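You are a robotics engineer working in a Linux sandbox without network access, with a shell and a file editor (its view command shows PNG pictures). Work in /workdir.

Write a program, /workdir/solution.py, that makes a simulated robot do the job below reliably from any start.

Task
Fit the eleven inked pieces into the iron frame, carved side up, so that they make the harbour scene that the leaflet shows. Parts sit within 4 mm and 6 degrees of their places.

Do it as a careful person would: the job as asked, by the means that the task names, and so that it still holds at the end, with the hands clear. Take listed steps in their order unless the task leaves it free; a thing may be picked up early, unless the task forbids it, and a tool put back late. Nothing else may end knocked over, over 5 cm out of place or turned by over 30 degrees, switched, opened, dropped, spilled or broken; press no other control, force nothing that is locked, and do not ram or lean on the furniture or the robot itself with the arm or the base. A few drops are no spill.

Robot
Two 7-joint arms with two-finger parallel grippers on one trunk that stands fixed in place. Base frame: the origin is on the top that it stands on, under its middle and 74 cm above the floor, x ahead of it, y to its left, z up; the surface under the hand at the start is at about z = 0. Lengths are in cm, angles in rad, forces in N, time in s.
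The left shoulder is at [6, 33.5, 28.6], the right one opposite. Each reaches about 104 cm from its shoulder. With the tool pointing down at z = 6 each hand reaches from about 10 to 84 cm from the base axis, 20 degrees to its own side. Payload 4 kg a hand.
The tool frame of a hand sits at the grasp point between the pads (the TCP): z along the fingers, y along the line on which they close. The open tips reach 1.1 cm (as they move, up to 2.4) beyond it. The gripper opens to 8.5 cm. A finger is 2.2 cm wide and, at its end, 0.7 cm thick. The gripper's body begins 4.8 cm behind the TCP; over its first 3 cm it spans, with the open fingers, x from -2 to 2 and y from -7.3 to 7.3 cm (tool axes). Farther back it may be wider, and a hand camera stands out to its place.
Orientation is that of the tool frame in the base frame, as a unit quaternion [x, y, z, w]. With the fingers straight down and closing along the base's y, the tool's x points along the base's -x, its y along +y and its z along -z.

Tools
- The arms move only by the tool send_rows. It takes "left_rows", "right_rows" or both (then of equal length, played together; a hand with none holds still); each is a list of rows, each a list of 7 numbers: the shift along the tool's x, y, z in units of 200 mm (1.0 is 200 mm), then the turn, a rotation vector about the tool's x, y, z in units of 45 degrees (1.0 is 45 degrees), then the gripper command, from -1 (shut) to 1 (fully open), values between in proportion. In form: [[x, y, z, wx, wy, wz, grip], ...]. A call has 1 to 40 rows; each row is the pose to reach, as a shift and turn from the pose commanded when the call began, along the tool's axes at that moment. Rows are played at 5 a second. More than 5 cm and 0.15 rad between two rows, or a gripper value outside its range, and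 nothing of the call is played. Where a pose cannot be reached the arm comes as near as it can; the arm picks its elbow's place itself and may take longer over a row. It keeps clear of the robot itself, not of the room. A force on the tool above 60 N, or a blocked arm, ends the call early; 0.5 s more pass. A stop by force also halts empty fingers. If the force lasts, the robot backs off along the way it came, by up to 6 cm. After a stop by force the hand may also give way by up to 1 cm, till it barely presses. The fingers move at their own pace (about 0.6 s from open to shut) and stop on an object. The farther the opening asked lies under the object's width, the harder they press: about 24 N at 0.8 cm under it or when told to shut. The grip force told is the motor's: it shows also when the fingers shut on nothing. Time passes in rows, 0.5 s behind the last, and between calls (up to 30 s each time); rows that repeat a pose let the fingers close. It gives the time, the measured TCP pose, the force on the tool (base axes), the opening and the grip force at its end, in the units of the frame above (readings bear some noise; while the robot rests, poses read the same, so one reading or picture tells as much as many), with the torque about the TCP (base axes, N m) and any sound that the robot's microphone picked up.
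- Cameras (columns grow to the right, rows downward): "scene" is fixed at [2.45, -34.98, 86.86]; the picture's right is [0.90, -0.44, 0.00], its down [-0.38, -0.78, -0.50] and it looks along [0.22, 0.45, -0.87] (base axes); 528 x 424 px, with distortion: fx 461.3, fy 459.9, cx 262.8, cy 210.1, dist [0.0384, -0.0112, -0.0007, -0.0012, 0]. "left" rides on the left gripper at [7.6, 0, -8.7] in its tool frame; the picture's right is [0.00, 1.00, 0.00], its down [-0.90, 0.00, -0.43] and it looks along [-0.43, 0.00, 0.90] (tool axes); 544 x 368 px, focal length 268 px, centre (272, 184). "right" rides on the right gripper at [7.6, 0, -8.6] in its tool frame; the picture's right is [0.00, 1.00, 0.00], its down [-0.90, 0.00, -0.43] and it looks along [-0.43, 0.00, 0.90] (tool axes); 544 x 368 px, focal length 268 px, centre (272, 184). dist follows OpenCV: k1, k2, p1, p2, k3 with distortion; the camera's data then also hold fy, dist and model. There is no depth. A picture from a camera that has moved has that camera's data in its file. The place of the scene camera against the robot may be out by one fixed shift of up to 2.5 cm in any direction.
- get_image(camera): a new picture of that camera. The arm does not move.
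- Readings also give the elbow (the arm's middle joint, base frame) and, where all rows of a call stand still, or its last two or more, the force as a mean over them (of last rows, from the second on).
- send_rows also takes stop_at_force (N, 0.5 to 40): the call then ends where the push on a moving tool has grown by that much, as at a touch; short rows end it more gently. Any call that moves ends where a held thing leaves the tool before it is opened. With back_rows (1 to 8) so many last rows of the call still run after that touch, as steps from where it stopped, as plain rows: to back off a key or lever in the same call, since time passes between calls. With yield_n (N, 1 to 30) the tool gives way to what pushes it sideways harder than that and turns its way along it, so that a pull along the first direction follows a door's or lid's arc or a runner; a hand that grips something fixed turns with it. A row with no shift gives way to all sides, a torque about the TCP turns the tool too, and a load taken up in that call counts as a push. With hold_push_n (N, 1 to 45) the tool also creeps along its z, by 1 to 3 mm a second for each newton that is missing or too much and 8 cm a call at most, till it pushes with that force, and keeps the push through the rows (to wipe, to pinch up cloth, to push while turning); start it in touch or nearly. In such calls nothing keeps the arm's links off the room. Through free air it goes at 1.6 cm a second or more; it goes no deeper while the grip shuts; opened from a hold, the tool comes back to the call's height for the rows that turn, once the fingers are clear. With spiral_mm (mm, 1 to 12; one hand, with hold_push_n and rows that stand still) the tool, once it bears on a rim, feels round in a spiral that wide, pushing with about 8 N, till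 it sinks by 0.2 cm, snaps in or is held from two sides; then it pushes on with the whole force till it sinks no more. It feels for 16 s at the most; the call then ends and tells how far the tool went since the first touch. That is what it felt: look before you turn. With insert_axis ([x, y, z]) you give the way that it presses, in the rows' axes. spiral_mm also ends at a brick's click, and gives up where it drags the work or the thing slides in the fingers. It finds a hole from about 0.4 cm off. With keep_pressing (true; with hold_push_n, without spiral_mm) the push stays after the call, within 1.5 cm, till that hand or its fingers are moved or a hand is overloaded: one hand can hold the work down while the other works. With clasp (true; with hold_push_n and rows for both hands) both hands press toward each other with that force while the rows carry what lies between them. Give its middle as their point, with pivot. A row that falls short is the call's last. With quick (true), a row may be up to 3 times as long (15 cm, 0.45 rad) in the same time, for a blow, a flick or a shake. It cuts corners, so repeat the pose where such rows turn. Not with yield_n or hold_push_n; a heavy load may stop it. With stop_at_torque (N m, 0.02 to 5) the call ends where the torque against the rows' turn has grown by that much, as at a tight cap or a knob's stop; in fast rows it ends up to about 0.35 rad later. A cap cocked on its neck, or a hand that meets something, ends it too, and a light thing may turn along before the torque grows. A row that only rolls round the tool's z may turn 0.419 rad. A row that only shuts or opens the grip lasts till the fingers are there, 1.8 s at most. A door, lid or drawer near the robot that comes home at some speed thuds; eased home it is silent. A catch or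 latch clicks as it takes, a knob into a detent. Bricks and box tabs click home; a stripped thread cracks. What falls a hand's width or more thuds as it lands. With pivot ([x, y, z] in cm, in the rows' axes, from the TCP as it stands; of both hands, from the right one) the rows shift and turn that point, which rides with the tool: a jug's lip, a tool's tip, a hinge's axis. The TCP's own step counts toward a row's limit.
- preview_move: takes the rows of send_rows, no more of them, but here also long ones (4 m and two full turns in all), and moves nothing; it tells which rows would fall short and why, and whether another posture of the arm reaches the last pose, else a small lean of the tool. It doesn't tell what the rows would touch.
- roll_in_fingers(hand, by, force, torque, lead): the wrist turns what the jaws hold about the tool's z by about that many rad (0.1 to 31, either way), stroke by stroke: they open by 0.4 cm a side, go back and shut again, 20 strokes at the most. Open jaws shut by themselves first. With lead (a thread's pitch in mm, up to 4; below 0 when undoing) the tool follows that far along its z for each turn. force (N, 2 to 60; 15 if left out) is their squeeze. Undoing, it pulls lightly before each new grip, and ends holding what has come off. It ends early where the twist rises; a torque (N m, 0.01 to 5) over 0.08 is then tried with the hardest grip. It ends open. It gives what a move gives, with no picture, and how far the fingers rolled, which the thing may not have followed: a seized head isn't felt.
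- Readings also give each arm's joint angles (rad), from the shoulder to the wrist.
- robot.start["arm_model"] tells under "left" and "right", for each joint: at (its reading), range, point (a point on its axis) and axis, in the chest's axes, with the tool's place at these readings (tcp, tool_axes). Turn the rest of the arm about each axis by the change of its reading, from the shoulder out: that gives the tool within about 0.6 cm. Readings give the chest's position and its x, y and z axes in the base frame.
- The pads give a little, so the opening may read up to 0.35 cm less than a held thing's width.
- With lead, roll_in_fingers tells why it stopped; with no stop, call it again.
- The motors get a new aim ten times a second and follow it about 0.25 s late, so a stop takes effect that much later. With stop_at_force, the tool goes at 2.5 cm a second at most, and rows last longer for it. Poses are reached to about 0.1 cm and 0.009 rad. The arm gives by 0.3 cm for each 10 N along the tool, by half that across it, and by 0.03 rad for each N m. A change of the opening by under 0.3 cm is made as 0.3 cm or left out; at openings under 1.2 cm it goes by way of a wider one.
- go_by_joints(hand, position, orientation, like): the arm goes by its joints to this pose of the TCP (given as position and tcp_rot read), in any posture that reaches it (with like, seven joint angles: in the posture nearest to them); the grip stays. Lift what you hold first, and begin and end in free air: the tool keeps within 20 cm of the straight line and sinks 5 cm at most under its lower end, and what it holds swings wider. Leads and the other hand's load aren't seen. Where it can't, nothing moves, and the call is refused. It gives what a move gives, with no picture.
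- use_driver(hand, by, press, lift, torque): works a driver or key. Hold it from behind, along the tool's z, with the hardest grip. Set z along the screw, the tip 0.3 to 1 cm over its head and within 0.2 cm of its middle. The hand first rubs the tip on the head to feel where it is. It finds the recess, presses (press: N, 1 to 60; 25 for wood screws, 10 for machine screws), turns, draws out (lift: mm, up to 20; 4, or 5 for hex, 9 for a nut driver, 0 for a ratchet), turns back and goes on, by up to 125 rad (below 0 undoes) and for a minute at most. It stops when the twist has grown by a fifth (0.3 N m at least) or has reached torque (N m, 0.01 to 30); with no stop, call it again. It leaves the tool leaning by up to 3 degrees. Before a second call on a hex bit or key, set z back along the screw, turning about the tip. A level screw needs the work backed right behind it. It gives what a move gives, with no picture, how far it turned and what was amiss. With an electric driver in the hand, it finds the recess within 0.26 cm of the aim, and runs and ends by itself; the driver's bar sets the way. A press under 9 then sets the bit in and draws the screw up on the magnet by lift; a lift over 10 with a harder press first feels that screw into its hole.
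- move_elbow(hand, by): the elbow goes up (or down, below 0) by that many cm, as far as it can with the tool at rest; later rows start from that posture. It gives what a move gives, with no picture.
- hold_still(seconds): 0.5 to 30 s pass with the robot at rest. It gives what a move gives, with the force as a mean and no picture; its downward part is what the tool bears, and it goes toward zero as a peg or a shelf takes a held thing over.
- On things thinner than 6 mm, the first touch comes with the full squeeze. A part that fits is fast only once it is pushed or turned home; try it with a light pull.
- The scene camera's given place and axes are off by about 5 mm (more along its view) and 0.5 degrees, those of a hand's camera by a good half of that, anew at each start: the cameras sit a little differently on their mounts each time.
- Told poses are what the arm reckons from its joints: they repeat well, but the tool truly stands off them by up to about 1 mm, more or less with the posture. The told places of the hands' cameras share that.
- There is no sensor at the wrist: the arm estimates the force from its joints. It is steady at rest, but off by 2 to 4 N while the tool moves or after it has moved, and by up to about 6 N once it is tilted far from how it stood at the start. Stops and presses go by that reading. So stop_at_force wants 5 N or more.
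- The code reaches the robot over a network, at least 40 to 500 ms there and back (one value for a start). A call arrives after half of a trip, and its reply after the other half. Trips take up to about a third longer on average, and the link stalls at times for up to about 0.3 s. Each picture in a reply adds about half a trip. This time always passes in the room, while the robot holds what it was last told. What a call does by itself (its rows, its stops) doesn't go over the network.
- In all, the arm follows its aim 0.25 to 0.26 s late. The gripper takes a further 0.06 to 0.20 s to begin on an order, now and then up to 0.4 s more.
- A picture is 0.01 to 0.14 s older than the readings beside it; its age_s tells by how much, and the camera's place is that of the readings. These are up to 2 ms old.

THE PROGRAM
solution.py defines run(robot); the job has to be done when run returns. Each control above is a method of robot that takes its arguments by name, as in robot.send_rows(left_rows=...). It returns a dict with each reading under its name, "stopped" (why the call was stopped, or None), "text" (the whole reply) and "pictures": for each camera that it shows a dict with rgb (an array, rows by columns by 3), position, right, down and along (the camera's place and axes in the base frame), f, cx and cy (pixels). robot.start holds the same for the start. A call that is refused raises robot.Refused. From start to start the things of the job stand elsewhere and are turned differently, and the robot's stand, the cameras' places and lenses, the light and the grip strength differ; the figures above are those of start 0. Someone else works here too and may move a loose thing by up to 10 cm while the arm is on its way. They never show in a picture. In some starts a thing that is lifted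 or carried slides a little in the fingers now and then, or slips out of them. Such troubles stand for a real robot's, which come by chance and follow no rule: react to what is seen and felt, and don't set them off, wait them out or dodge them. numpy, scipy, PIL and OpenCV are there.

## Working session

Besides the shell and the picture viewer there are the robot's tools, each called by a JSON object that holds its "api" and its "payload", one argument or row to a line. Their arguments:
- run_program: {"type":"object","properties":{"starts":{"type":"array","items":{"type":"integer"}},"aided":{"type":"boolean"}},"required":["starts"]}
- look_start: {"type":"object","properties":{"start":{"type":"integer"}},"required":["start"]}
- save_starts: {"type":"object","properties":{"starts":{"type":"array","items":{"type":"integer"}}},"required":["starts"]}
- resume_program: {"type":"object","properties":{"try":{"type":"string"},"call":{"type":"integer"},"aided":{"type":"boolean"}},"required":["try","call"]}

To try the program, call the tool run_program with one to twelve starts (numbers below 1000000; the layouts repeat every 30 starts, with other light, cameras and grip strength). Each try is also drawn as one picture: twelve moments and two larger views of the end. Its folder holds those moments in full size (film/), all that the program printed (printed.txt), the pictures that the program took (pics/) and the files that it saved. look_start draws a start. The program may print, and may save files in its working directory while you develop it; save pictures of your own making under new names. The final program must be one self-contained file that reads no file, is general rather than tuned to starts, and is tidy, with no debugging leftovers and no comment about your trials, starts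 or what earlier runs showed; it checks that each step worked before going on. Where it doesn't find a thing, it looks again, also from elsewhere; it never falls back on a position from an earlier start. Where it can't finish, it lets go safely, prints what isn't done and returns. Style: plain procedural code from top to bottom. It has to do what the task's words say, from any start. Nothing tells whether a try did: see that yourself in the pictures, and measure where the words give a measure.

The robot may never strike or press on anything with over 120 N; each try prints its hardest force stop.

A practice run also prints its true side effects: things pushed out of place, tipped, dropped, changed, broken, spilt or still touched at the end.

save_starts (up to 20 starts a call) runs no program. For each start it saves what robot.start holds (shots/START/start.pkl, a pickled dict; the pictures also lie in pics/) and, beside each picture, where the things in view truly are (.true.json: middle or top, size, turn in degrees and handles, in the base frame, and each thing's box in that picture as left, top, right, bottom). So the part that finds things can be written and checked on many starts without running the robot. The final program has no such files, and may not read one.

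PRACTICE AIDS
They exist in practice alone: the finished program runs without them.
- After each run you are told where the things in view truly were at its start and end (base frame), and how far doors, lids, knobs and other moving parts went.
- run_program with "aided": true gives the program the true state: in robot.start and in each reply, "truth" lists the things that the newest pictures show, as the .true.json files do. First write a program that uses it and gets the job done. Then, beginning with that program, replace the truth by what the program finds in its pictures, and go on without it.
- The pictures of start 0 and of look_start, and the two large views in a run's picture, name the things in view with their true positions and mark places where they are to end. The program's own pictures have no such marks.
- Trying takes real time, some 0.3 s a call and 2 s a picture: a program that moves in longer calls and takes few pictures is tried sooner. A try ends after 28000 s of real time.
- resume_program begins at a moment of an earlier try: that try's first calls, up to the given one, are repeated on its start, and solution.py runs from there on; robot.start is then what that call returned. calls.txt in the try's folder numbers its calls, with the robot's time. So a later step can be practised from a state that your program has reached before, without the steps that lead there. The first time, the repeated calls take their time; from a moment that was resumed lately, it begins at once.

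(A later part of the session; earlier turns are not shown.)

View /workdir/dev/a.png

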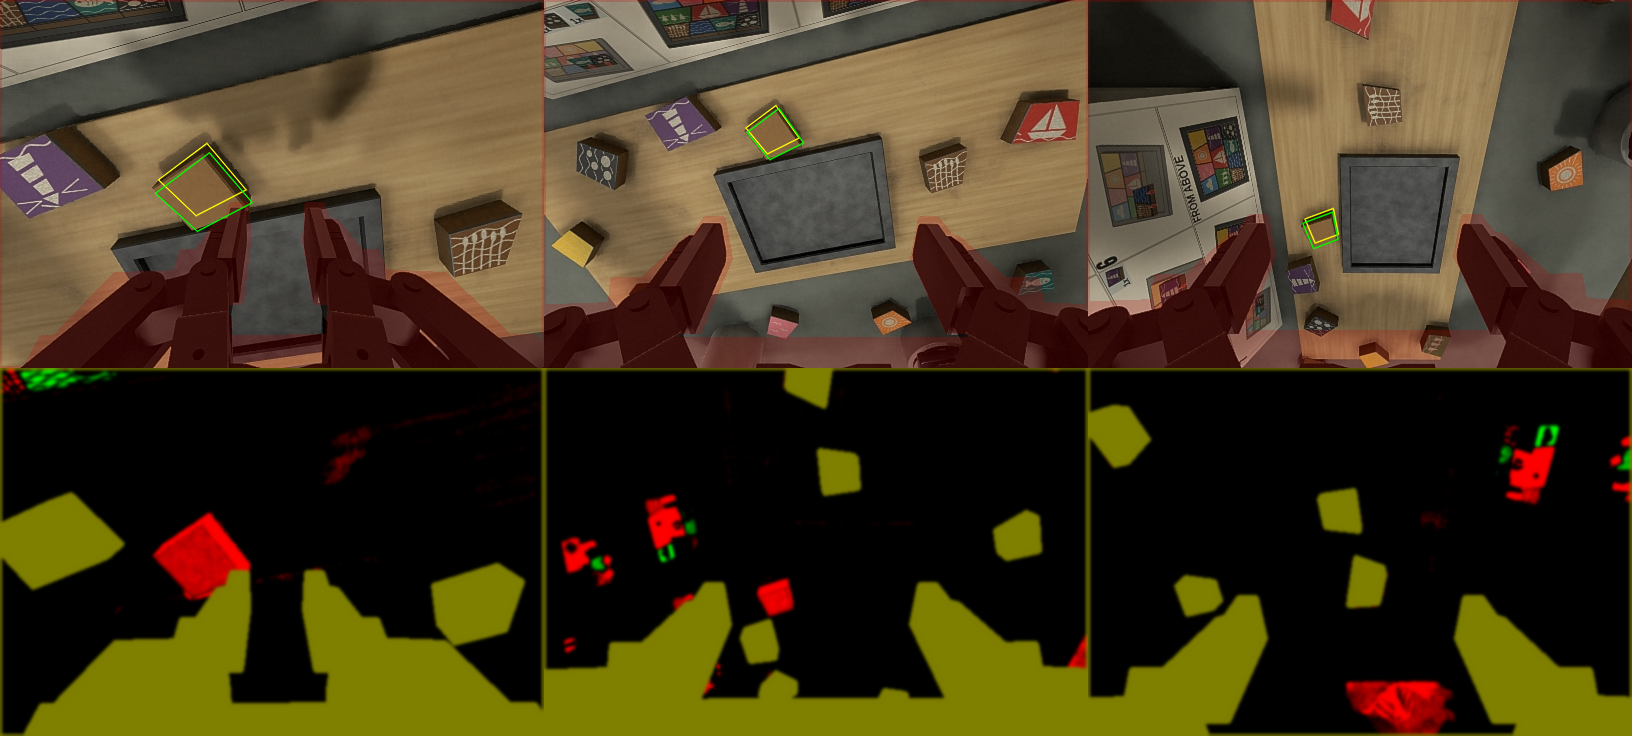

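```bash
cd /workdir; ls dev dev/src; wc -l dev/src/*; cat dev/build.sh; ls runs | tail -20
```

```text
dev:
a.png
b.png
build.sh
cal.py
cal0.pkl
cal1.pkl
dev_tail.py
draw.pkl
draw0.py
ed.py
emit.py
hands.png
kin.py
leaf.png
lib0.py
lib1.py
m2.py
mont.py
rect.pkl
rect.py
scene0.png
scene1.png
scene2.png
shape.py
shape0.pkl
sol_009.py
sol_011.py
src
sumlog.sh
t_b.py
t_b2.py
t_f2.py
t_f3.py
t_f4.py
t_frame.py
t_h.py
t_i.py
t_l.py
t_p1.py
t_p2.py
t_plan.py
t_post.py
t_r.py
t_u.py
vis0.py

dev/src:
00_head.py
01_picture.py
10_geom.py
20_cam.py
25_model.py
30_frame.py
35_pieces.py
37_upset.py
40_room.py
50_arms.py
60_survey.py
70_plan.py
80_act.py
   49 dev/src/00_head.py
   34 dev/src/01_picture.py
   94 dev/src/10_geom.py
  117 dev/src/20_cam.py
   57 dev/src/25_model.py
  100 dev/src/30_frame.py
  141 dev/src/35_pieces.py
   91 dev/src/37_upset.py
   34 dev/src/40_room.py
  140 dev/src/50_arms.py
  131 dev/src/60_survey.py
   89 dev/src/70_plan.py
  276 dev/src/80_act.py
 1353 total
cd /workdir/dev; if [ "$1" = final ]; then cat src/*.py > ../solution.py; else cat src/*.py dev_tail.py > ../solution.py; fi; python -c "import ast;ast.parse(open('../solution.py').read())"; wc -l ../solution.py
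007_start19
007_start26
007_start3
007_start5
007_start7
008_start0
008_start5
009_start0
009_start13
009_start24
009_start25
010_start0
011_start1
011_start18
011_start19
011_start20
011_start25
011_start26
011_start28
011_start3
```

```bash
cd /workdir/dev/src; cat 00_head.py; cut -c1-200 01_picture.py; cat 10_geom.py 20_cam.py 25_model.py
```

```text
"""Fits the eleven inked pieces of the harbour scene into the iron frame.

Lengths are in cm. Poses are 4 x 4 matrices in the base frame. The pose of a piece lies in the middle of
its carved face and that of the frame in the middle of its rim, both with x along the rows, y toward the
top of the scene and z up.
"""
from functools import lru_cache
from itertools import combinations, islice, product

import cv2
import numpy as np
from scipy.ndimage import gaussian_filter
from scipy.spatial.transform import Rotation

TABLE_LOW, TABLE_HIGH = (-4, -66), (66, 64)
FRAME_HALF, CHAMFER_HALF, POCKET_HALF = np.array([[9.85, 7.75], [8.63, 6.53], [8.45, 6.35]])
FRAME_THICK, POCKET_DEPTH, BOARD_TOP = 1.3, 0.9, 0.9
RIM_TOP = BOARD_TOP + FRAME_THICK
BOARD_HALF, TUB_HALF, TUB_TOP = np.array([14, 34]), np.array([12.3, 11.3]), 8.5
LEAFLET_HALF, LEAFLET_TOP, LEAFLET_RISE = 21, 27, 1.4
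PIECE_THICK, PIECE_DEPTH, ROW_PITCH, PLAY = 2.1, 4.1, 4.2, 0.1

# The leaflet's rows from the top, in the order of its steps, and the cuts between pieces (x at top, x at bottom).
ROWS = [(("cloud", "gull", "sun", "ray"), ((-4.5, -3.7), (0.2, -0.4), (3.7, 4.9))),
        (("hill", "boat", "tower"), ((-2.4, -3.4), (2.4, 3.4))),
        (("reed", "wave", "fish", "pebble"), ((-3.7, -4.8), (-0.5, 0.4), (4.7, 3.8)))]
ORDER = [name for names, _ in ROWS for name in names]

# Colour of each ink, as red, green and blue.
INK = dict(cloud=(53, 89, 117), gull=(127, 73, 83), sun=(115, 64, 30), ray=(157, 127, 40), hill=(42, 81, 42),
           boat=(126, 46, 40), tower=(62, 42, 76), reed=(62, 40, 24), wave=(42, 62, 98), fish=(30, 82, 82),
           pebble=(43, 43, 47))



# How far a pose may lie off its guess, in cm and rad along its own axes.
LOOSE = (1, 1, 0.6, 0.2, 0.2, 0.5)
FLAT = (0.5, 0.5, 0.001, 0.0001, 0.0001, 0.1)
HELD = (0.5, 0.2, 0.3, 0.05, 0.2, 0.1)
DARK, WHITER, EDGE = range(3)

# The robot's fixed parts as upright cylinders: x, y, radius, bottom and top.
ROBOT_COLUMNS = ((0, 0, 5.3, 0, 8), (0, 0, 2.8, 0, 90), (2.5, 0, 3.2, 8.3, 11), (5.6, 1.3, 1.7, 8.3, 11),
                 (5.6, -1.3, 1.7, 8.3, 11), (6, 33.5, 5.7, 0, 36), (6, -33.5, 5.7, 0, 36))
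SIDE = dict(left=1, right=-1)
PARK = dict(left=(32, 42, 26), right=(30, -36, 26))
FAR_PARK = dict(left=(24, 60, 26), right=(44, -41, 26))
SHALLOW, DEEP, STAND_OFF = 0.7, 1.2, 5.0
GUARD, PUSH_GAP = 8, 1.3

# The carved picture, drawn in this order: waves (a crest), ovals (middle, half axes), the sun's short rays
# (middle, from, to), lines and patches (corners). "ink" marks are left standing.
WAVE_HEIGHT, WAVE_LENGTH = 0.173, 2.132
PICTURE = [
    ("wave", [(-0.59, -1.72), (-2.03, -2.59), (-1.37, -3.3), (-2.81, -4.11), (-2.14, -4.92), (-1.45, -5.72)]),
    ("ink oval", [(1.84, -4.27, 1.89, 1.09), (7.43, -3.4, 0.63, 0.48), (6.2, -4, 0.66, 0.48), (5.5, -5.41, 0.77, 0.56),
        (7.22, -5.1, 0.84, 0.67)]),
    ("oval", [(7.51, -3.39, 0.41, 0.28), (6.2, -4, 0.52, 0.35), (5.49, -5.42, 0.61, 0.42), (7.21, -5.1, 0.71, 0.49),
        (1.71, -4.3, 1.31, 0.7), (-7.01, 4.09, 0.91, 0.51), (-6.09, 4.64, 0.8, 0.66), (-5.29, 3.99, 0.93, 0.46),
        (1.99, 4.2, 1.22, 1.21), (-7.42, -3.09, 0.17, 0.48), (-6.8, -2.99, 0.19, 0.43), (-6.2, -2.89, 0.18, 0.44),
        (-5.59, -3.3, 0.18, 0.48), (-4.98, -3.2, 0.18, 0.47)]),
    ("ink oval", [(2, 4.2, 0.95, 0.94), (0.91, -4.1, 0.14, 0.15)]),
    ("oval", [(1.99, 4.2, 0.71, 0.72)]),
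    ("rays", [(2, 4.2, 1.52, 1.98)]),
    ("line", [(-3.71, 5, -3.32, 5.26, -3.02, 4.94, -2.71, 5.25, -2.33, 5.03),
        (-2.18, 4, -1.8, 4.25, -1.49, 3.9, -1.19, 4.24, -0.82, 4.03),
        (-3.5, 3.19, -3.11, 3.44, -2.8, 3.1, -2.5, 3.43, -2.1, 3.2), (3.49, 4.2, 8, 4.2), (3.43, 4.66, 7.68, 5.61),
        (3.44, 3.74, 7.67, 2.8), (3.22, 5.09, 5.8, 6.37), (3.22, 3.3, 6.79, 1.61),
        (-8.4, 0.2, -7.65, 0.36, -6.63, 0.38, -5.59, 0.23, -4.82, -0.02, -4.11, -0.28, -2.65, -1.1),
        (-7.38, -0.67, -7.38, -1.22), (-5.98, -0.83, -5.97, -1.41), (-4.56, -0.92, -4.55, -1.52),
        (3.41, 1.74, 4.96, 1.34, 3.41, 0.95), (8.18, 1.73, 6.61, 1.33, 8.18, 0.92), (-7.74, -6.13, -7.47, -3.19),
        (-7.13, -6.12, -6.86, -3.11), (-6.52, -6.1, -6.24, -3.03), (-5.92, -6.13, -5.65, -3.36),
        (-5.31, -6.13, -5.05, -3.28)]),
    ("patch", [(-7.4, 1.11, -7.91, -0.76, -6.87, -0.73), (-5.99, 0.9, -6.5, -0.95, -5.46, -0.92),
        (-4.56, 0.81, -5.07, -1.04, -4.04, -1.01), (-0.2, 1.53, -0.18, -0.74, -1.72, -0.73),
        (0.1, 1.89, 1.94, -0.71, 0.09, -0.73), (-2.03, -0.92, 2.04, -0.91, 1.43, -1.62, -1.42, -1.65),
        (5.78, 1.97, 5.14, 1.22, 6.39, 1.21), (5.32, 1.03, 6.22, 1.02, 6.32, 0.31, 5.19, 0.18),
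        (5.17, -0.08, 6.37, 0.05, 6.46, -0.62, 5.07, -0.72), (5.04, -0.99, 6.49, -0.83, 6.59, -1.5, 4.94, -1.51),
        (2.73, -4.31, 3.74, -3.59, 3.74, -5.04)]),
    ("ink line", [(1.43, -3.84, 1.62, -4.3, 1.42, -4.78), (1.83, -3.82, 2.02, -4.31, 1.83, -4.77),
        (2.23, -3.82, 2.42, -4.3, 2.23, -4.77)])]

state = {}
# ---------------------------------------------------------------- geometry

def rot(v):
    return cv2.Rodrigues(np.array(v, float))[0]


def pose(shift=(0, 0, 0), turn=(0, 0, 0)):
    T = np.eye(4)
    T[:3, :3] = rot(turn)
    T[:3, 3] = shift
    return T


def inv(T):
    return np.linalg.inv(T)


def carry(T, points):
    return np.asarray(points, float) @ T[:3, :3].T + T[:3, 3]


def twist(T):
    return np.r_[T[:3, 3], Rotation.from_matrix(T[:3, :3]).as_rotvec()]


def moved(T, step):
    """T after a step (shift and turn) along its own axes."""
    return T @ pose(step[:3], step[3:])


def raised(T, height):
    return pose((0, 0, height)) @ T


def heading(T):
    return np.arctan2(T[1, 0], T[0, 0])


def slope(T):
    """Degrees between the z axis of a pose and straight up."""
    return np.degrees(np.arccos(np.clip(T[2, 2], -1, 1)))


def apart(A, B):
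    """Distance and angle in degrees between two poses."""
    step = twist(inv(A) @ B)
    return np.linalg.norm(step[:3]), np.degrees(np.linalg.norm(step[3:]))


def pointing_down(position, degrees=0.0):
    """A tool pose with the fingers down. At 0 degrees the camera is on the robot's side of the hand."""
    return pose(position, (0, 0, np.radians(degrees))) @ np.diag([-1.0, 1, -1, 1])


def at_height(outline, z=0.0):
    return np.c_[outline, np.full(len(outline), z)]


def rectangle(half):
    return np.array([[-1, 1], [-1, -1], [1, -1], [1, 1]]) * half


def outside(outline, points):
    """How far points lie beyond each side of an anticlockwise convex outline."""
    along = np.roll(outline, -1, 0) - outline
    normal = along[:, ::-1] * [1, -1] / np.linalg.norm(along, axis=1)[:, None]
    return points[..., :2] @ normal.T - (outline * normal).sum(1)


def tip_reach(gap):
    return np.interp(gap, [0, 4.1, 5.5, 7.0, 8.53], [2.40, 2.21, 1.99, 1.62, 1.07])


def hand_parts(gap):
    """The hand as convex prisms, each an array of corners in the tool frame: first the fingers, then the rest."""
    y, z = gap / 2, tip_reach(gap)
    finger = [(1.1, [(y, z), (y + 0.75, z), (y + 0.75, z - 3.7), (y, z - 3.7)]),
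              (0.8, [(y + 0.7, z - 0.7), (y + 1.25, z - 1.0), (y + 2.0, z - 4.4), (y + 0.7, z - 4.4)]),
              (1.7, [(y + 0.5, z - 4.1), (y + 1.8, z - 4.1), (2.4, -9), (0.5, -9)]),
              (1.4, [(y + 1.5, z - 4.7), (y + 3.7, z - 4.8), (min(7.3, y + 4.8), -8.5), (2, -9)])]
    slabs = [(-half, half, np.multiply(shape, (side, 1))) for half, shape in finger for side in (1, -1)]
    for back, front, half, low, high in ((-3.6, 3.6, 3.8, -15, -6.1), (3, 10, 2.6, -13, -7.4), (-4.6, 7.5, 4.6, -25, -15)):
        slabs.append((back, front, [(half, high), (half, low), (-half, low), (-half, high)]))
    return [np.array([(x, *corner) for x in (back, front) for corner in shape]) for back, front, shape in slabs]


def fill(corners, count=6):
    """Points all over a convex body."""
    return np.vstack([np.linspace(a, b, count) for a, b in combinations(corners, 2)])


@lru_cache
def hand_points(gap):
    return np.vstack([fill(part) for part in hand_parts(gap)])
# ---------------------------------------------------------------- cameras

def make_view(picture, hand, tool, gap):
    axes = np.array([picture["right"], picture["down"], picture["along"]]).T
    told = pose(picture["position"], Rotation.from_matrix(axes).as_rotvec())
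    view = dict(hand=hand, told=told, tool=tool, gap=gap, f=picture["f"], rgb=picture["rgb"].astype(np.float32),
                centre=np.array([picture["cx"], picture["cy"]]) - 0.5)
    return remount(view)


def remount(view):
    """Applies the mounting correction of the hand's camera and masks the hand out of the picture."""
    view["pose"] = moved(view["told"], state["mount"][view["hand"]])
    view["free"] = np.zeros(view["rgb"].shape[:2], np.uint8)
    view["free"][2:-2, 2:-2] = 1
    for part in hand_parts(view["gap"])[:9]:
        hide(view, view["free"], carry(view["tool"], part), 2)
    return view


def project(view, points):
    local = (points - view["pose"][:3, 3]) @ view["pose"][:3, :3]
    return local[..., :2] / np.maximum(local[..., 2:], 0.3) * view["f"] + view["centre"]


def hide(view, mask, points, margin):
    hull = cv2.convexHull(np.round(project(view, points)).astype(np.int32))
    cv2.fillConvexPoly(mask, hull, 0)
    if margin:
        cv2.polylines(mask, [hull], True, 0, 2 * margin)


def uncovered(view, covers):
    """Where the picture shows neither the hand nor these pieces, given as (name, pose)."""
    free = view["free"].copy()
    for name, T in covers:
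        hide(view, free, carry(T, prism(name)), 2)
    return free


def sample(image, pixels, how=cv2.INTER_LINEAR):
    grid = np.clip(pixels, -9, 9999).astype(np.float32).reshape(-1, pixels.shape[-2], 2)
    return cv2.remap(image, grid, None, how).reshape(pixels.shape[:-1] + image.shape[2:])


def plane_grid(low, high, step):
    return np.stack(np.meshgrid(np.arange(low[0], high[0], step), np.arange(low[1], high[1], step)), -1)


def from_above(view, grid, z, image=None):
    """The picture laid onto the level plane at height z, and where it is valid."""
    pixels = project(view, np.dstack([grid, np.full(grid.shape[:2], z)]))
    return sample(view["rgb"] if image is None else image, pixels), sample(view["free"], pixels, cv2.INTER_NEAREST) > 0


def pixel_shift(view, T, points):
    """Pixels of points that ride on T, and how they move with a step of T."""
    local = inv(view["pose"]) @ T
    x, y, z = carry(local, points).T
    lens = view["f"] / z[:, None, None] * np.stack([np.c_[z / z, 0 * z, -x / z], np.c_[0 * z, z / z, -y / z]], 1)
    by_shift = lens @ local[:3, :3]
    return project(view, carry(T, points)), np.concatenate([by_shift, np.cross(points[:, None], by_shift)], 2)


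def find_edges(view, T, outline, thick, reach, free, count, rising=False):
    """Looks across the sides of a prism's top. A row holds: point, edge pixel, normal, wall in view, contrast."""
    eye = carry(inv(T), view["pose"][:3, 3])
    facing = outside(outline, eye)
    share = np.linspace(0.08, 0.92, count)[:, None]
    offsets = np.arange(-reach - 1, reach + 1.01, 0.25)
    found = []
    for k, (a, b) in enumerate(zip(outline, np.roll(outline, -1, 0))):
        points = at_height(a + (b - a) * share)
        pixels = project(view, carry(T, points))
        along = (pixels[-1] - pixels[0]) / (np.linalg.norm(pixels[-1] - pixels[0]) + 1e-9)
        normal = np.array([-along[1], along[0]])
        line = pixels[:, None] + offsets[:, None] * normal
        profile = sum(sample(view["rgb"], line + d * along, cv2.INTER_CUBIC) for d in (-1.5, 0, 1.5)) / 3
        change = profile[:, 4:] - profile[:, :-4]
        change = change.mean(2) if rising else np.linalg.norm(change, axis=2)
        rows, middle = np.arange(count), offsets[2:-2]
        top = np.argmax(change * np.exp(-0.5 * (middle / (reach + 1)) ** 2), 1).clip(1, len(middle) - 2)
        before, peak, after = change[rows, top - 1], change[rows, top], change[rows, top + 1]
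        shift = middle[top] + 0.125 * np.clip((after - before) / np.maximum(2 * peak - before - after, 1e-6), -2, 2)
        wall = np.abs((project(view, carry(T, points - [0, 0, thick])) - pixels) @ normal) * (facing[k] > 0)
        clear = sample(free, line[:, [0, len(offsets) // 2, -1]], cv2.INTER_NEAREST).min(1) > 0
        found.append(np.c_[points, pixels + shift[:, None] * normal, np.tile(normal, (count, 1)), wall, peak][clear])
    return np.vstack(found)


def edge_misfit(view, T, edges):
    """How many pixels the edges lie off the outline at T, and what a step of T takes away from that."""
    pixels, change = pixel_shift(view, T, edges[:, :3])
    return ((edges[:, 3:5] - pixels) * edges[:, 5:7]).sum(1), np.einsum("ni,nij->nj", edges[:, 5:7], change)


def robust_step(misfit, change, scale, offset, spread, share=1.0):
    """A Gauss-Newton step that discounts misfits beyond the scale and keeps the offset within its spread."""
    weighted = change.T * share / (1 + (misfit / scale) ** 2) ** 2
    trust = 1 / np.square(spread)
    return np.linalg.solve(weighted @ change + np.diag(trust), weighted @ misfit - trust * offset)


def correlate(image, kernel):
    return cv2.filter2D(image.astype(np.float32), -1, kernel.astype(np.float32), borderType=cv2.BORDER_CONSTANT)


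def peaks(score, count, radius, least):
    score = score.copy()
    for _ in range(count):
        _, value, _, spot = cv2.minMaxLoc(score)
        if value < least:
            return
        cv2.circle(score, spot, radius, -1, -1)
        yield spot[::-1], value




# ---------------------------------------------------------------- the pieces

def cut_pieces():
    """Outline of each piece about its own middle, and where that middle belongs in the frame."""
    outlines, homes = {}, {}
    end = POCKET_HALF[0] - PLAY / 2
    for row, (names, cuts) in enumerate(ROWS):
        cuts = np.array([(-end, -end), *cuts, (end, end)])
        for name, left, right in zip(names, cuts, cuts[1:]):
            sides = []
            for (top, bottom), inward in ((left, 1), (right, -1)):
                slant = (top - bottom) / ROW_PITCH
                middle = (top + bottom) / 2 + inward * PLAY / 2 * np.hypot(1, slant)
                sides.append(middle + np.array([1, -1]) * slant * PIECE_DEPTH / 2)
            x = np.r_[sides[0], sides[1][::-1]]
            homes[name] = np.array([(x.min() + x.max()) / 2, (1 - row) * ROW_PITCH])
            outlines[name] = np.c_[x - homes[name][0], np.array([1, -1, -1, 1]) * PIECE_DEPTH / 2]
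    return outlines, homes


OUTLINE, HOME = cut_pieces()


def prism(name):
    return np.vstack([at_height(OUTLINE[name]), at_height(OUTLINE[name], -PIECE_THICK)])


def draw_picture():
    """The carved picture at 100 pixels a cm: 1 where it is cut away, 0 where it is inked."""
    image = np.zeros((1320, 1740), np.uint8)
    circle = np.array([(np.cos(a), np.sin(a)) for a in np.radians(np.arange(0, 360, 6))])
    across = np.arange(-8.6, 8.7, 0.1)
    for kind, marks in PICTURE:
        shade = 0 if kind.startswith("ink") else 255
        for mark in map(np.array, marks):
            if kind == "wave":
                paths = [np.c_[across, mark[1] + WAVE_HEIGHT * np.cos((across - mark[0]) * 2 * np.pi / WAVE_LENGTH)]]
            elif kind == "rays":
                paths = [mark[:2] + np.outer(mark[2:], way) for way in circle[9:52:3]]
            else:
                paths = [mark[:2] + circle * mark[2:] if kind.endswith("oval") else mark.reshape(-1, 2)]
            paths = [np.round((path * 100 + [870, 660]) * 16).astype(np.int32) for path in paths]
            if kind.endswith(("oval", "patch")):
                cv2.fillPoly(image, paths, shade, cv2.LINE_AA, 4)
            else:
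                cv2.polylines(image, paths, False, shade, 11 if shade else 7, cv2.LINE_AA, 4)
    return cv2.GaussianBlur(image.astype(np.float32) / 255, (0, 0), 3.5)


CARVING = draw_picture()


def face(name, grid):
    """The carving at these points of a piece, and how far inside its outline they lie."""
    return sample(CARVING, (grid + HOME[name]) * 100 + [870, 660]), -outside(OUTLINE[name], grid).max(-1)
```

```bash
cd /workdir/dev/src; cat 30_frame.py 35_pieces.py 37_upset.py
```

```text
# ---------------------------------------------------------------- finding the frame and what stands around it

def line_fields(views, grid, z):
    """What the views show on a level plane: dark lines, edges toward white, and the direction of any edge.

    Directions are complex numbers; that of an edge is squared, as it doesn't matter which side is brighter.
    """
    total, seen = np.zeros((3,) + grid.shape[:2], complex), np.zeros(grid.shape[:2])
    for view in views:
        image = cv2.GaussianBlur(np.log(view["rgb"] + 15), (0, 0), 0.8)
        flat, valid = from_above(view, grid, z, image)
        valid = cv2.erode(valid.astype(np.uint8), np.ones((7, 7)))
        dy, dx = np.gradient(flat, axis=(0, 1))
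        rise = dx + 1j * dy
        dark = from_above(view, grid, z - 0.3, cv2.morphologyEx(image[..., 1], cv2.MORPH_BLACKHAT, np.ones((9, 9))))[0]
        whiter = gaussian_filter(rise[..., 2], 1.2)
        total += valid * np.array([gaussian_filter(dark / (dark + 0.15), 1), whiter / (abs(whiter) + 0.04),
                                   gaussian_filter((rise ** 2).sum(2), 1.2) / (gaussian_filter((abs(rise) ** 2).sum(2), 1.2) + 0.003)])
        seen += valid
    return total / np.maximum(seen, 1)


def sides(half, field, weight):
    corners = rectangle(half)
    return [(a, b, field, weight) for a, b in zip(corners, np.roll(corners, -1, 0))]


def search_shape(views, low, high, z, strokes, degrees):
    """The level pose at which strokes (from, to, field, weight) find most support in the views, and its score."""
    step = 0.2
    grid = plane_grid(low, high, step)
    fields = line_fields(views, grid, z)
    size = int(max(np.linalg.norm(stroke[:2], axis=1).max() for stroke in strokes) / step) + 1
    best, best_score = None, 0.0
    for angle in np.radians(degrees):
        T = pose(turn=(0, 0, angle))
        kernels = np.zeros((3, 2 * size + 1, 2 * size + 1), complex)
        for a, b, field, weight in strokes:
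            spots = np.round(carry(T, at_height(np.linspace(a, b, 40)))[:, :2] / step).astype(int) + size
            outward = angle + np.arctan2(a[0] - b[0], b[1] - a[1])
            kernels[field, spots[:, 1], spots[:, 0]] += weight / 40 * np.exp(1j * field * outward)
        score = sum(correlate(part(field), part(kernel)) for field, kernel in zip(fields, kernels)
                    for part in (np.real, np.imag) if part(kernel).any())
        for spot, best_score in peaks(score, 1, 1, best_score):
            best = pose((*grid[spot], z)) @ T
    return best, best_score


def search_frame(view):
    eye = view["pose"][:2, 3]
    strokes = sides(FRAME_HALF, EDGE, 1 / 16) + sides(POCKET_HALF, EDGE, 1 / 16) + sides(POCKET_HALF, DARK, 1 / 4)
    return search_shape([view], np.maximum(eye - 32, TABLE_LOW), np.minimum(eye + 32, TABLE_HIGH), RIM_TOP, strokes,
                        range(-180, 0, 3))


def frame_edges(view, frame, reach, covers=()):
    free = uncovered(view, covers)
    edges = np.vstack([find_edges(view, frame, rectangle(half), thick, reach, free, 40, rising=True)
                       for half, thick in ((FRAME_HALF, FRAME_THICK), (CHAMFER_HALF, 0))])
    return edges[(edges[:, 7] < 0.4) & (edges[:, 8] > 1.5)]


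def fit_frame(view, guess, covers=()):
    """Pose of the frame near the guess, and the share of its visible outline that agrees with it."""
    frame = guess
    for reach in (5, 3, 1.5):
        edges = frame_edges(view, frame, reach, covers)
        for _ in range(4):
            frame = moved(frame, robust_step(*edge_misfit(view, frame, edges), 0.5 * reach, twist(inv(guess) @ frame),
                                             [0.15, 0.15, 0.02, 0.002, 0.002, 0.01]))
    edges = frame_edges(view, frame, 4, covers)
    return frame, np.sum(np.abs(edge_misfit(view, frame, edges)[0]) < 0.9) / max(len(edges), 20)


def turned_like(frame, model):
    """The frame is the same both ways round: gives the way that agrees with the model."""
    return frame if frame[:3, 0] @ model[:3, 0] >= 0 else frame @ pose(turn=(0, 0, np.pi))


def fit_mount(views, sightings):
    """Solves for the camera's mounting error and the frame's pose from views in several directions."""
    hand, guess, frame = views[0]["hand"], sightings[0], sightings[0]
    for reach in (7, 5, 3, 2):
        edges = [frame_edges(view, turned_like(T, guess), reach) for view, T in zip(views, sightings)]
        for scale in (4, 2, 1, 0.5, 0.4):
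            misfits, changes = [], []
            for view, found in zip(views, edges):
                misfit, by_frame = edge_misfit(view, frame, found)
                from_eye = np.c_[carry(inv(view["pose"]) @ frame, found[:, :3]), found[:, 3:]]
                misfits.append(misfit)
                changes.append(np.c_[-edge_misfit(view, view["pose"], from_eye)[1], by_frame])
            step = robust_step(np.concatenate(misfits), np.vstack(changes), scale * reach,
                               np.r_[state["mount"][hand], twist(inv(guess) @ frame)],
                               [0.3, 0.3, 0.6, 0.003, 0.003, 0.003, 3, 3, 0.001, 0.01, 0.01, 0.2])
            state["mount"][hand] = state["mount"][hand] + step[:6]
            frame = moved(frame, step[6:])
            for view in views:
                remount(view)
        sightings = [frame] * len(views)
    return frame, np.mean(np.abs(np.concatenate(misfits)) < 0.6)


# ---------------------------------------------------------------- finding the pieces

def blurred(image, sigma):
    return cv2.GaussianBlur(image.astype(np.float32), (0, 0), sigma, borderType=cv2.BORDER_CONSTANT)


def pattern(image, mask, fine, coarse):
    """The image's detail within the mask, freed of shading."""
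    near, far = (blurred(image * mask, sigma) / (blurred(mask, sigma) + 1e-4) for sigma in (fine, coarse))
    return near / (far + 1e-3) - 1


def fit_piece(view, name, guess, spread=LOOSE, blurs=(0.2, 0.12, 0.05), covers=()):
    """Pose of a piece near the guess from its carving and outline, and how well the carving matches (up to 1)."""
    pixel = np.linalg.norm(guess[:3, 3] - view["pose"][:3, 3]) / view["f"]
    step = 0.05 if pixel < 0.07 else 0.1
    grid = plane_grid(OUTLINE[name].min(0), OUTLINE[name].max(0), step)
    points = at_height(grid.reshape(-1, 2))
    carving, inside = face(name, grid)
    carving = cv2.GaussianBlur(carving, (0, 0), 0.9 * pixel / step) + 0.6
    weak, strong = (view["rgb"][..., which(INK[name])] + 4 for which in (np.argmin, np.argmax))
    channels = weak, weak / strong  # The ratio of two colours is grainier, but shows no shadows.
    free = uncovered(view, covers)
    T, match = guess, 0.0
    for blur in blurs:
        reach = max(1.5, 1.5 * blur / pixel)
        for _ in range(5):
            pixels, change = pixel_shift(view, T, points)
            pixels = pixels.reshape(grid.shape)
            mask = (inside > 0.1 + blur) & (sample(free, pixels, cv2.INTER_NEAREST) > 0)
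            if mask.sum() < 0.4 * (inside > 0.1 + blur).sum() or carry(inv(T), view["pose"][:3, 3])[2] < 3:
                return guess, 0.0
            images = [pattern(image, mask, blur / step, (2 * blur + 0.15) / step)
                      for image in (carving, *(sample(channel, pixels) for channel in channels))]
            wanted, *images = ((image - image[mask].mean()) / (image[mask].std() + 1e-6) for image in images)
            match, seen = max(((float(np.mean((wanted * image)[mask])), image) for image in images), key=lambda pair: pair[0])
            rise = np.dstack(np.gradient((wanted + seen) / 2, step)[::-1])[mask]
            change = change[mask.ravel()]
            by_step = np.einsum("ni,nij->nj", rise, np.linalg.solve(change[:, :, :2], change))
            weight = 1 / (pixel * np.sqrt(2 * np.mean(rise ** 2)))
            edges = find_edges(view, T, OUTLINE[name], PIECE_THICK, reach, free, 24)
            edges = edges[((edges[:, 7] < 0.5) | (edges[:, 7] > reach + 2)) & (edges[:, 8] > 5)]
            off_edge, by_edge = edge_misfit(view, T, edges)
            share = np.r_[np.full(mask.sum(), 300 / mask.sum()), np.where(edges[:, 7] < 0.5, 1, 0.3)]
            T = moved(T, robust_step(np.r_[(wanted - seen)[mask] * weight, off_edge], np.vstack([by_step * weight, by_edge]),
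                                     np.r_[np.full(mask.sum(), 2 * weight), np.full(len(edges), 0.6 * reach)],
                                     twist(inv(guess) @ T), spread, share))
    return T, match


def chroma(rgb):
    logs = np.log(np.asarray(rgb, np.float32) + 8)
    return logs - logs.mean(-1, keepdims=True)


@lru_cache(maxsize=None)
def piece_kernels(name, angle, step):
    """What a turned piece looks like from above: its carving, and its ink against its surroundings."""
    local = plane_grid((-24 * step,) * 2, (24.5 * step,) * 2, step)
    carving, inside = face(name, local @ rot((0, 0, angle))[:2, :2])
    on, around = inside > 0, (inside < -0.1) & (inside > -0.9)
    marks = pattern(carving + 0.6, on, 0.8, 2.5) * (inside > 0.25)
    ink = on * (1 - carving)
    return ((marks - marks.sum() * on / on.sum()) / np.sqrt(np.sum(marks ** 2) * on.sum()),
            ink / ink.sum() - 0.6 * around / around.sum())


def piece_candidates(view, name, height=BOARD_TOP + PIECE_THICK - 0.3):
    """Level poses at which the view looks somewhat like the piece, as (score, pose)."""
    step, eye = 0.18, view["pose"][:3, 3]
    middle = eye[:2] + 0.7 * eye[2] * view["pose"][:2, 2]
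    grid = plane_grid(np.maximum(middle - 0.85 * eye[2], TABLE_LOW), np.minimum(middle + 0.85 * eye[2], TABLE_HIGH), step)
    flat, valid = from_above(view, grid, height, cv2.GaussianBlur(view["rgb"], (0, 0), 0.45 * step * view["f"] / eye[2]))
    inked = np.exp(-np.sum((chroma(flat) - chroma(INK[name])) ** 2, 2) / 0.15) * valid
    detail = pattern(flat[..., np.argmin(INK[name])], valid, 0.7, 2.5) * valid
    detail /= np.sqrt(blurred(detail ** 2, 7)) + 0.03
    angles = np.radians(np.arange(0, 360, 10))
    scores = [sum(map(correlate, (detail, inked), piece_kernels(name, angle, step))) for angle in angles]
    scores, found = np.array(scores), []
    for (row, column), _ in peaks(scores.max(0), 3, 14, 0.4):
        close = scores[:, max(row - 4, 0):row + 5, max(column - 4, 0):column + 5]
        by_angle = close.max((1, 2))
        tops = np.flatnonzero((by_angle >= np.roll(by_angle, 1)) & (by_angle >= np.roll(by_angle, -1)))
        for k in sorted(tops, key=lambda k: -by_angle[k])[:3]:
            spot = np.add(np.unravel_index(close[k].argmax(), close[k].shape), (max(row - 4, 0), max(column - 4, 0)))
            found.append((float(by_angle[k]), pose((*grid[tuple(spot)], height), (0, 0, angles[k]))))
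    return found


def is_lying(T):
    return 1.6 < T[2, 3] < 6.2 and slope(T) < 50


def beyond(T, half, point):
    """How far a point lies outside the rectangle at T, seen from above."""
    return outside(rectangle(half), carry(inv(T), point)).max()


def grounds(point):
    """The heights of the surfaces that may be under this point."""
    pocket, frame = (beyond(state["frame"]["right"], half, point) for half in (POCKET_HALF, FRAME_HALF))
    board = beyond(state["room"]["board"], BOARD_HALF, point)
    fits = {RIM_TOP - POCKET_DEPTH: pocket < 0.5, RIM_TOP: pocket > -0.5 and frame < 0.5,
            BOARD_TOP: frame > -0.5 and board < 0.7, 0: frame > -0.5 and board > -0.7}
    return [height for height in fits if fits[height]]


def settled(view, name, T):
    """Makes the pose of a piece more exact by resting it on the known height of what it lies on."""
    flat = slope(T) < 5
    corners = carry(T, prism(name))
    foot = carry(T, (0, 0, -PIECE_THICK)) if flat else corners[corners[:, 2].argmin()]
    drop = min((height - foot[2] for height in grounds(foot)), key=lambda drop: abs(drop + 0.1))
    if not -0.7 < drop < 0.45:
        return T
    ray = T[:3, 3] - view["pose"][:3, 3]
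    T = pose(ray * drop / ray[2]) @ T
    return fit_piece(view, name, pose(T[:3, 3], (0, 0, heading(T))), FLAT, (0.05,))[0] if flat else T


def track_piece(view, name, guess):
    """Pose of a piece that shows near the guess, or None."""
    T, match = fit_piece(view, name, guess)
    return settled(view, name, T) if match > 0.8 and is_lying(T) else None


def search_piece(views, name):
    """Pose of a piece that shows in one of the views, or None."""
    found = sorted(((score, T, view) for view in views for score, T in piece_candidates(view, name)), key=lambda item: -item[0])
    leans = [(0.3, 0), (-0.3, 0), (0, 0.3), (0, -0.3)]
    tries = [(item, (0, 0)) for item in found[:12]] + [(item, lean) for item in found[:4] for lean in leans]
    best, best_match = None, 0.75
    for (_, guess, view), lean in tries:
        T, match = fit_piece(view, name, moved(guess, (0, 0, 0, *lean, 0)))
        if match > best_match and is_lying(T):
            best, best_match = settled(view, name, T), match
        if best_match > 0.9:
            break
    return best


# ---------------------------------------------------------------- finding a piece that has tumbled over

def is_upset(T):
    return slope(T) > 50


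@lru_cache
def surface(name):
    """Points all over a piece, each with its outward normal times the area it stands for. The first sixth is carved."""
    u, v = (plane_grid((0.5, 0.5), (7, 7), 1).reshape(-1, 2).T / 7)[..., None]
    quads = prism(name)[[(0, 1, 2, 3), (7, 6, 5, 4)] + [(k, k + 4, (k + 1) % 4 + 4, (k + 1) % 4) for k in range(4)], :]
    points = [(a * (1 - u) + b * u) * (1 - v) + (d * (1 - u) + c * u) * v for a, b, c, d in quads]
    return np.vstack(points), np.repeat([np.cross(c - a, d - b) / 2 / len(u) for a, b, c, d in quads], len(u), 0)


@lru_cache
def attitudes(name):
    """The ways to rest on a level surface, as (quarter turns from face up, pose against the spot under the middle)."""
    points, normals = (part.reshape(6, -1, 3).mean(1) for part in surface(name))
    found = []
    for turns, point, normal in zip((2, 0, 1, 1, 1, 1), points, normals):
        turn = Rotation.align_vectors([(0, 0, -1)], [normal])[0]
        found.append((turns, pose(-np.r_[turn.apply(points.mean(0))[:2], turn.apply(point)[2]], turn.as_rotvec())))
    return sorted(found, key=lambda item: item[0])


def evidence(view, name):
    """How much each pixel looks like bare wood of a piece, which is redder than the board, and like this one's ink."""
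    rgb = cv2.GaussianBlur(view["rgb"], (0, 0), 1.0)
    free = uncovered(view, [(other, T) for other, T in state["pieces"].items() if other != name])
    redness = np.log((rgb[..., 0] + 4) / (rgb[..., 1] + 4))
    board = carry(state["room"]["board"], at_height(plane_grid(-BOARD_HALF, BOARD_HALF, 0.7).reshape(-1, 2)))
    pixels = project(view, board)
    on_board = sample(redness, pixels)[sample(free, pixels, cv2.INTER_NEAREST) > 0]
    usual = np.percentile(on_board, 70) if len(on_board) > 100 else 0.18
    wood = np.clip((redness - usual - 0.06) / 0.04, -1, 1)
    ink = np.clip(1.5 - np.sum((chroma(rgb) - chroma(INK[name])) ** 2, 2) / 0.06, -1, 1)
    return cv2.GaussianBlur(np.dstack([wood, ink]) * free[..., None], (0, 0), 1.5).astype(np.float32)


def support(sights, name, poses):
    """For each pose, the evidence summed over the piece's area in the sights (view, evidence), and that area."""
    points, normals = (np.einsum("nij,mj->nmi", poses[:, :3, :3], part) for part in surface(name))
    points += poses[:, None, :3, 3]
    carved = np.arange(points.shape[1]) < points.shape[1] // 6
    total = area = 0
    for view, image in sights:
        rays = view["pose"][:3, 3] - points
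        shown = np.maximum(0, np.sum(normals * rays, 2)) / np.linalg.norm(rays, axis=2)
        seen = sample(image, project(view, points))
        total += np.sum(shown * np.where(carved, seen[..., 1], seen[..., 0]), 1)
        area += np.sum(shown * np.abs(seen).max(2), 1)
    return total, area


def wood_spots(views, name):
    """Where the views show bare wood that belongs to no known piece, the likeliest spot first."""
    grid = plane_grid(TABLE_LOW, TABLE_HIGH, 0.4)
    total, seen = 0, 0
    for view in views:
        flat, valid = from_above(view, grid, RIM_TOP, evidence(view, name)[..., 0].copy())
        total, seen = total + flat * valid, seen + valid
    spots = (np.r_[grid[spot], RIM_TOP] for spot, _ in peaks(blurred(total / (seen + 0.5) + 1, 2.5), 12, 10, 0.7))
    return [spot for spot in spots if clearance(spot[None] + [0, 0, 3], ("frame", *ORDER)) > 1]


def fit_solid(views, name, spot):
    """Pose of a piece near the spot in whatever attitude, by its colours in several views. None if there is none."""
    sights = [(view, evidence(view, name)) for view in views]
    shifts = plane_grid((-1.6, -1.6), (1.7, 1.7), 0.8).reshape(-1, 2)
    ground, middle = max(grounds(spot)), pose(surface(name)[0].mean(0))
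    starts = []
    for (_, attitude), sector in product(attitudes(name), range(4)):
        turns = [pose(turn=(0, 0, angle)) @ attitude for angle in np.radians(90 * sector + np.arange(0, 90, 15))]
        poses = np.array([pose((*(spot[:2] + shift), ground)) @ T for T in turns for shift in shifts])
        scores = support(sights, name, poses)[0]
        starts.append((scores.max(), poses[scores.argmax()]))
    best, best_score = None, 0
    for score, T in sorted(starts, key=lambda start: -start[0])[:12]:
        for size in 0.5 * 0.88 ** np.arange(20):
            steps = np.vstack([np.eye(6), -np.eye(6), np.zeros(6)]) * size * [1, 1, 1, 0.5, 0.5, 0.5]
            poses = T @ middle @ np.array([pose(step[:3], step[3:]) for step in steps]) @ inv(middle)
            scores = support(sights, name, poses)[0]
            bend = np.maximum(2 * scores[12] - scores[:6] - scores[6:12], 1e-6)
            T = moved(T @ middle, 0.6 * np.clip((scores[:6] - scores[6:12]) / (2 * bend), -1, 1) * steps[:6].sum(0)) @ inv(middle)
        (score,), (area,) = support(sights, name, T[None])
        if score > max(best_score, 0.55 * area, 8 * len(views)):
            best, best_score = T, score
    return best
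```

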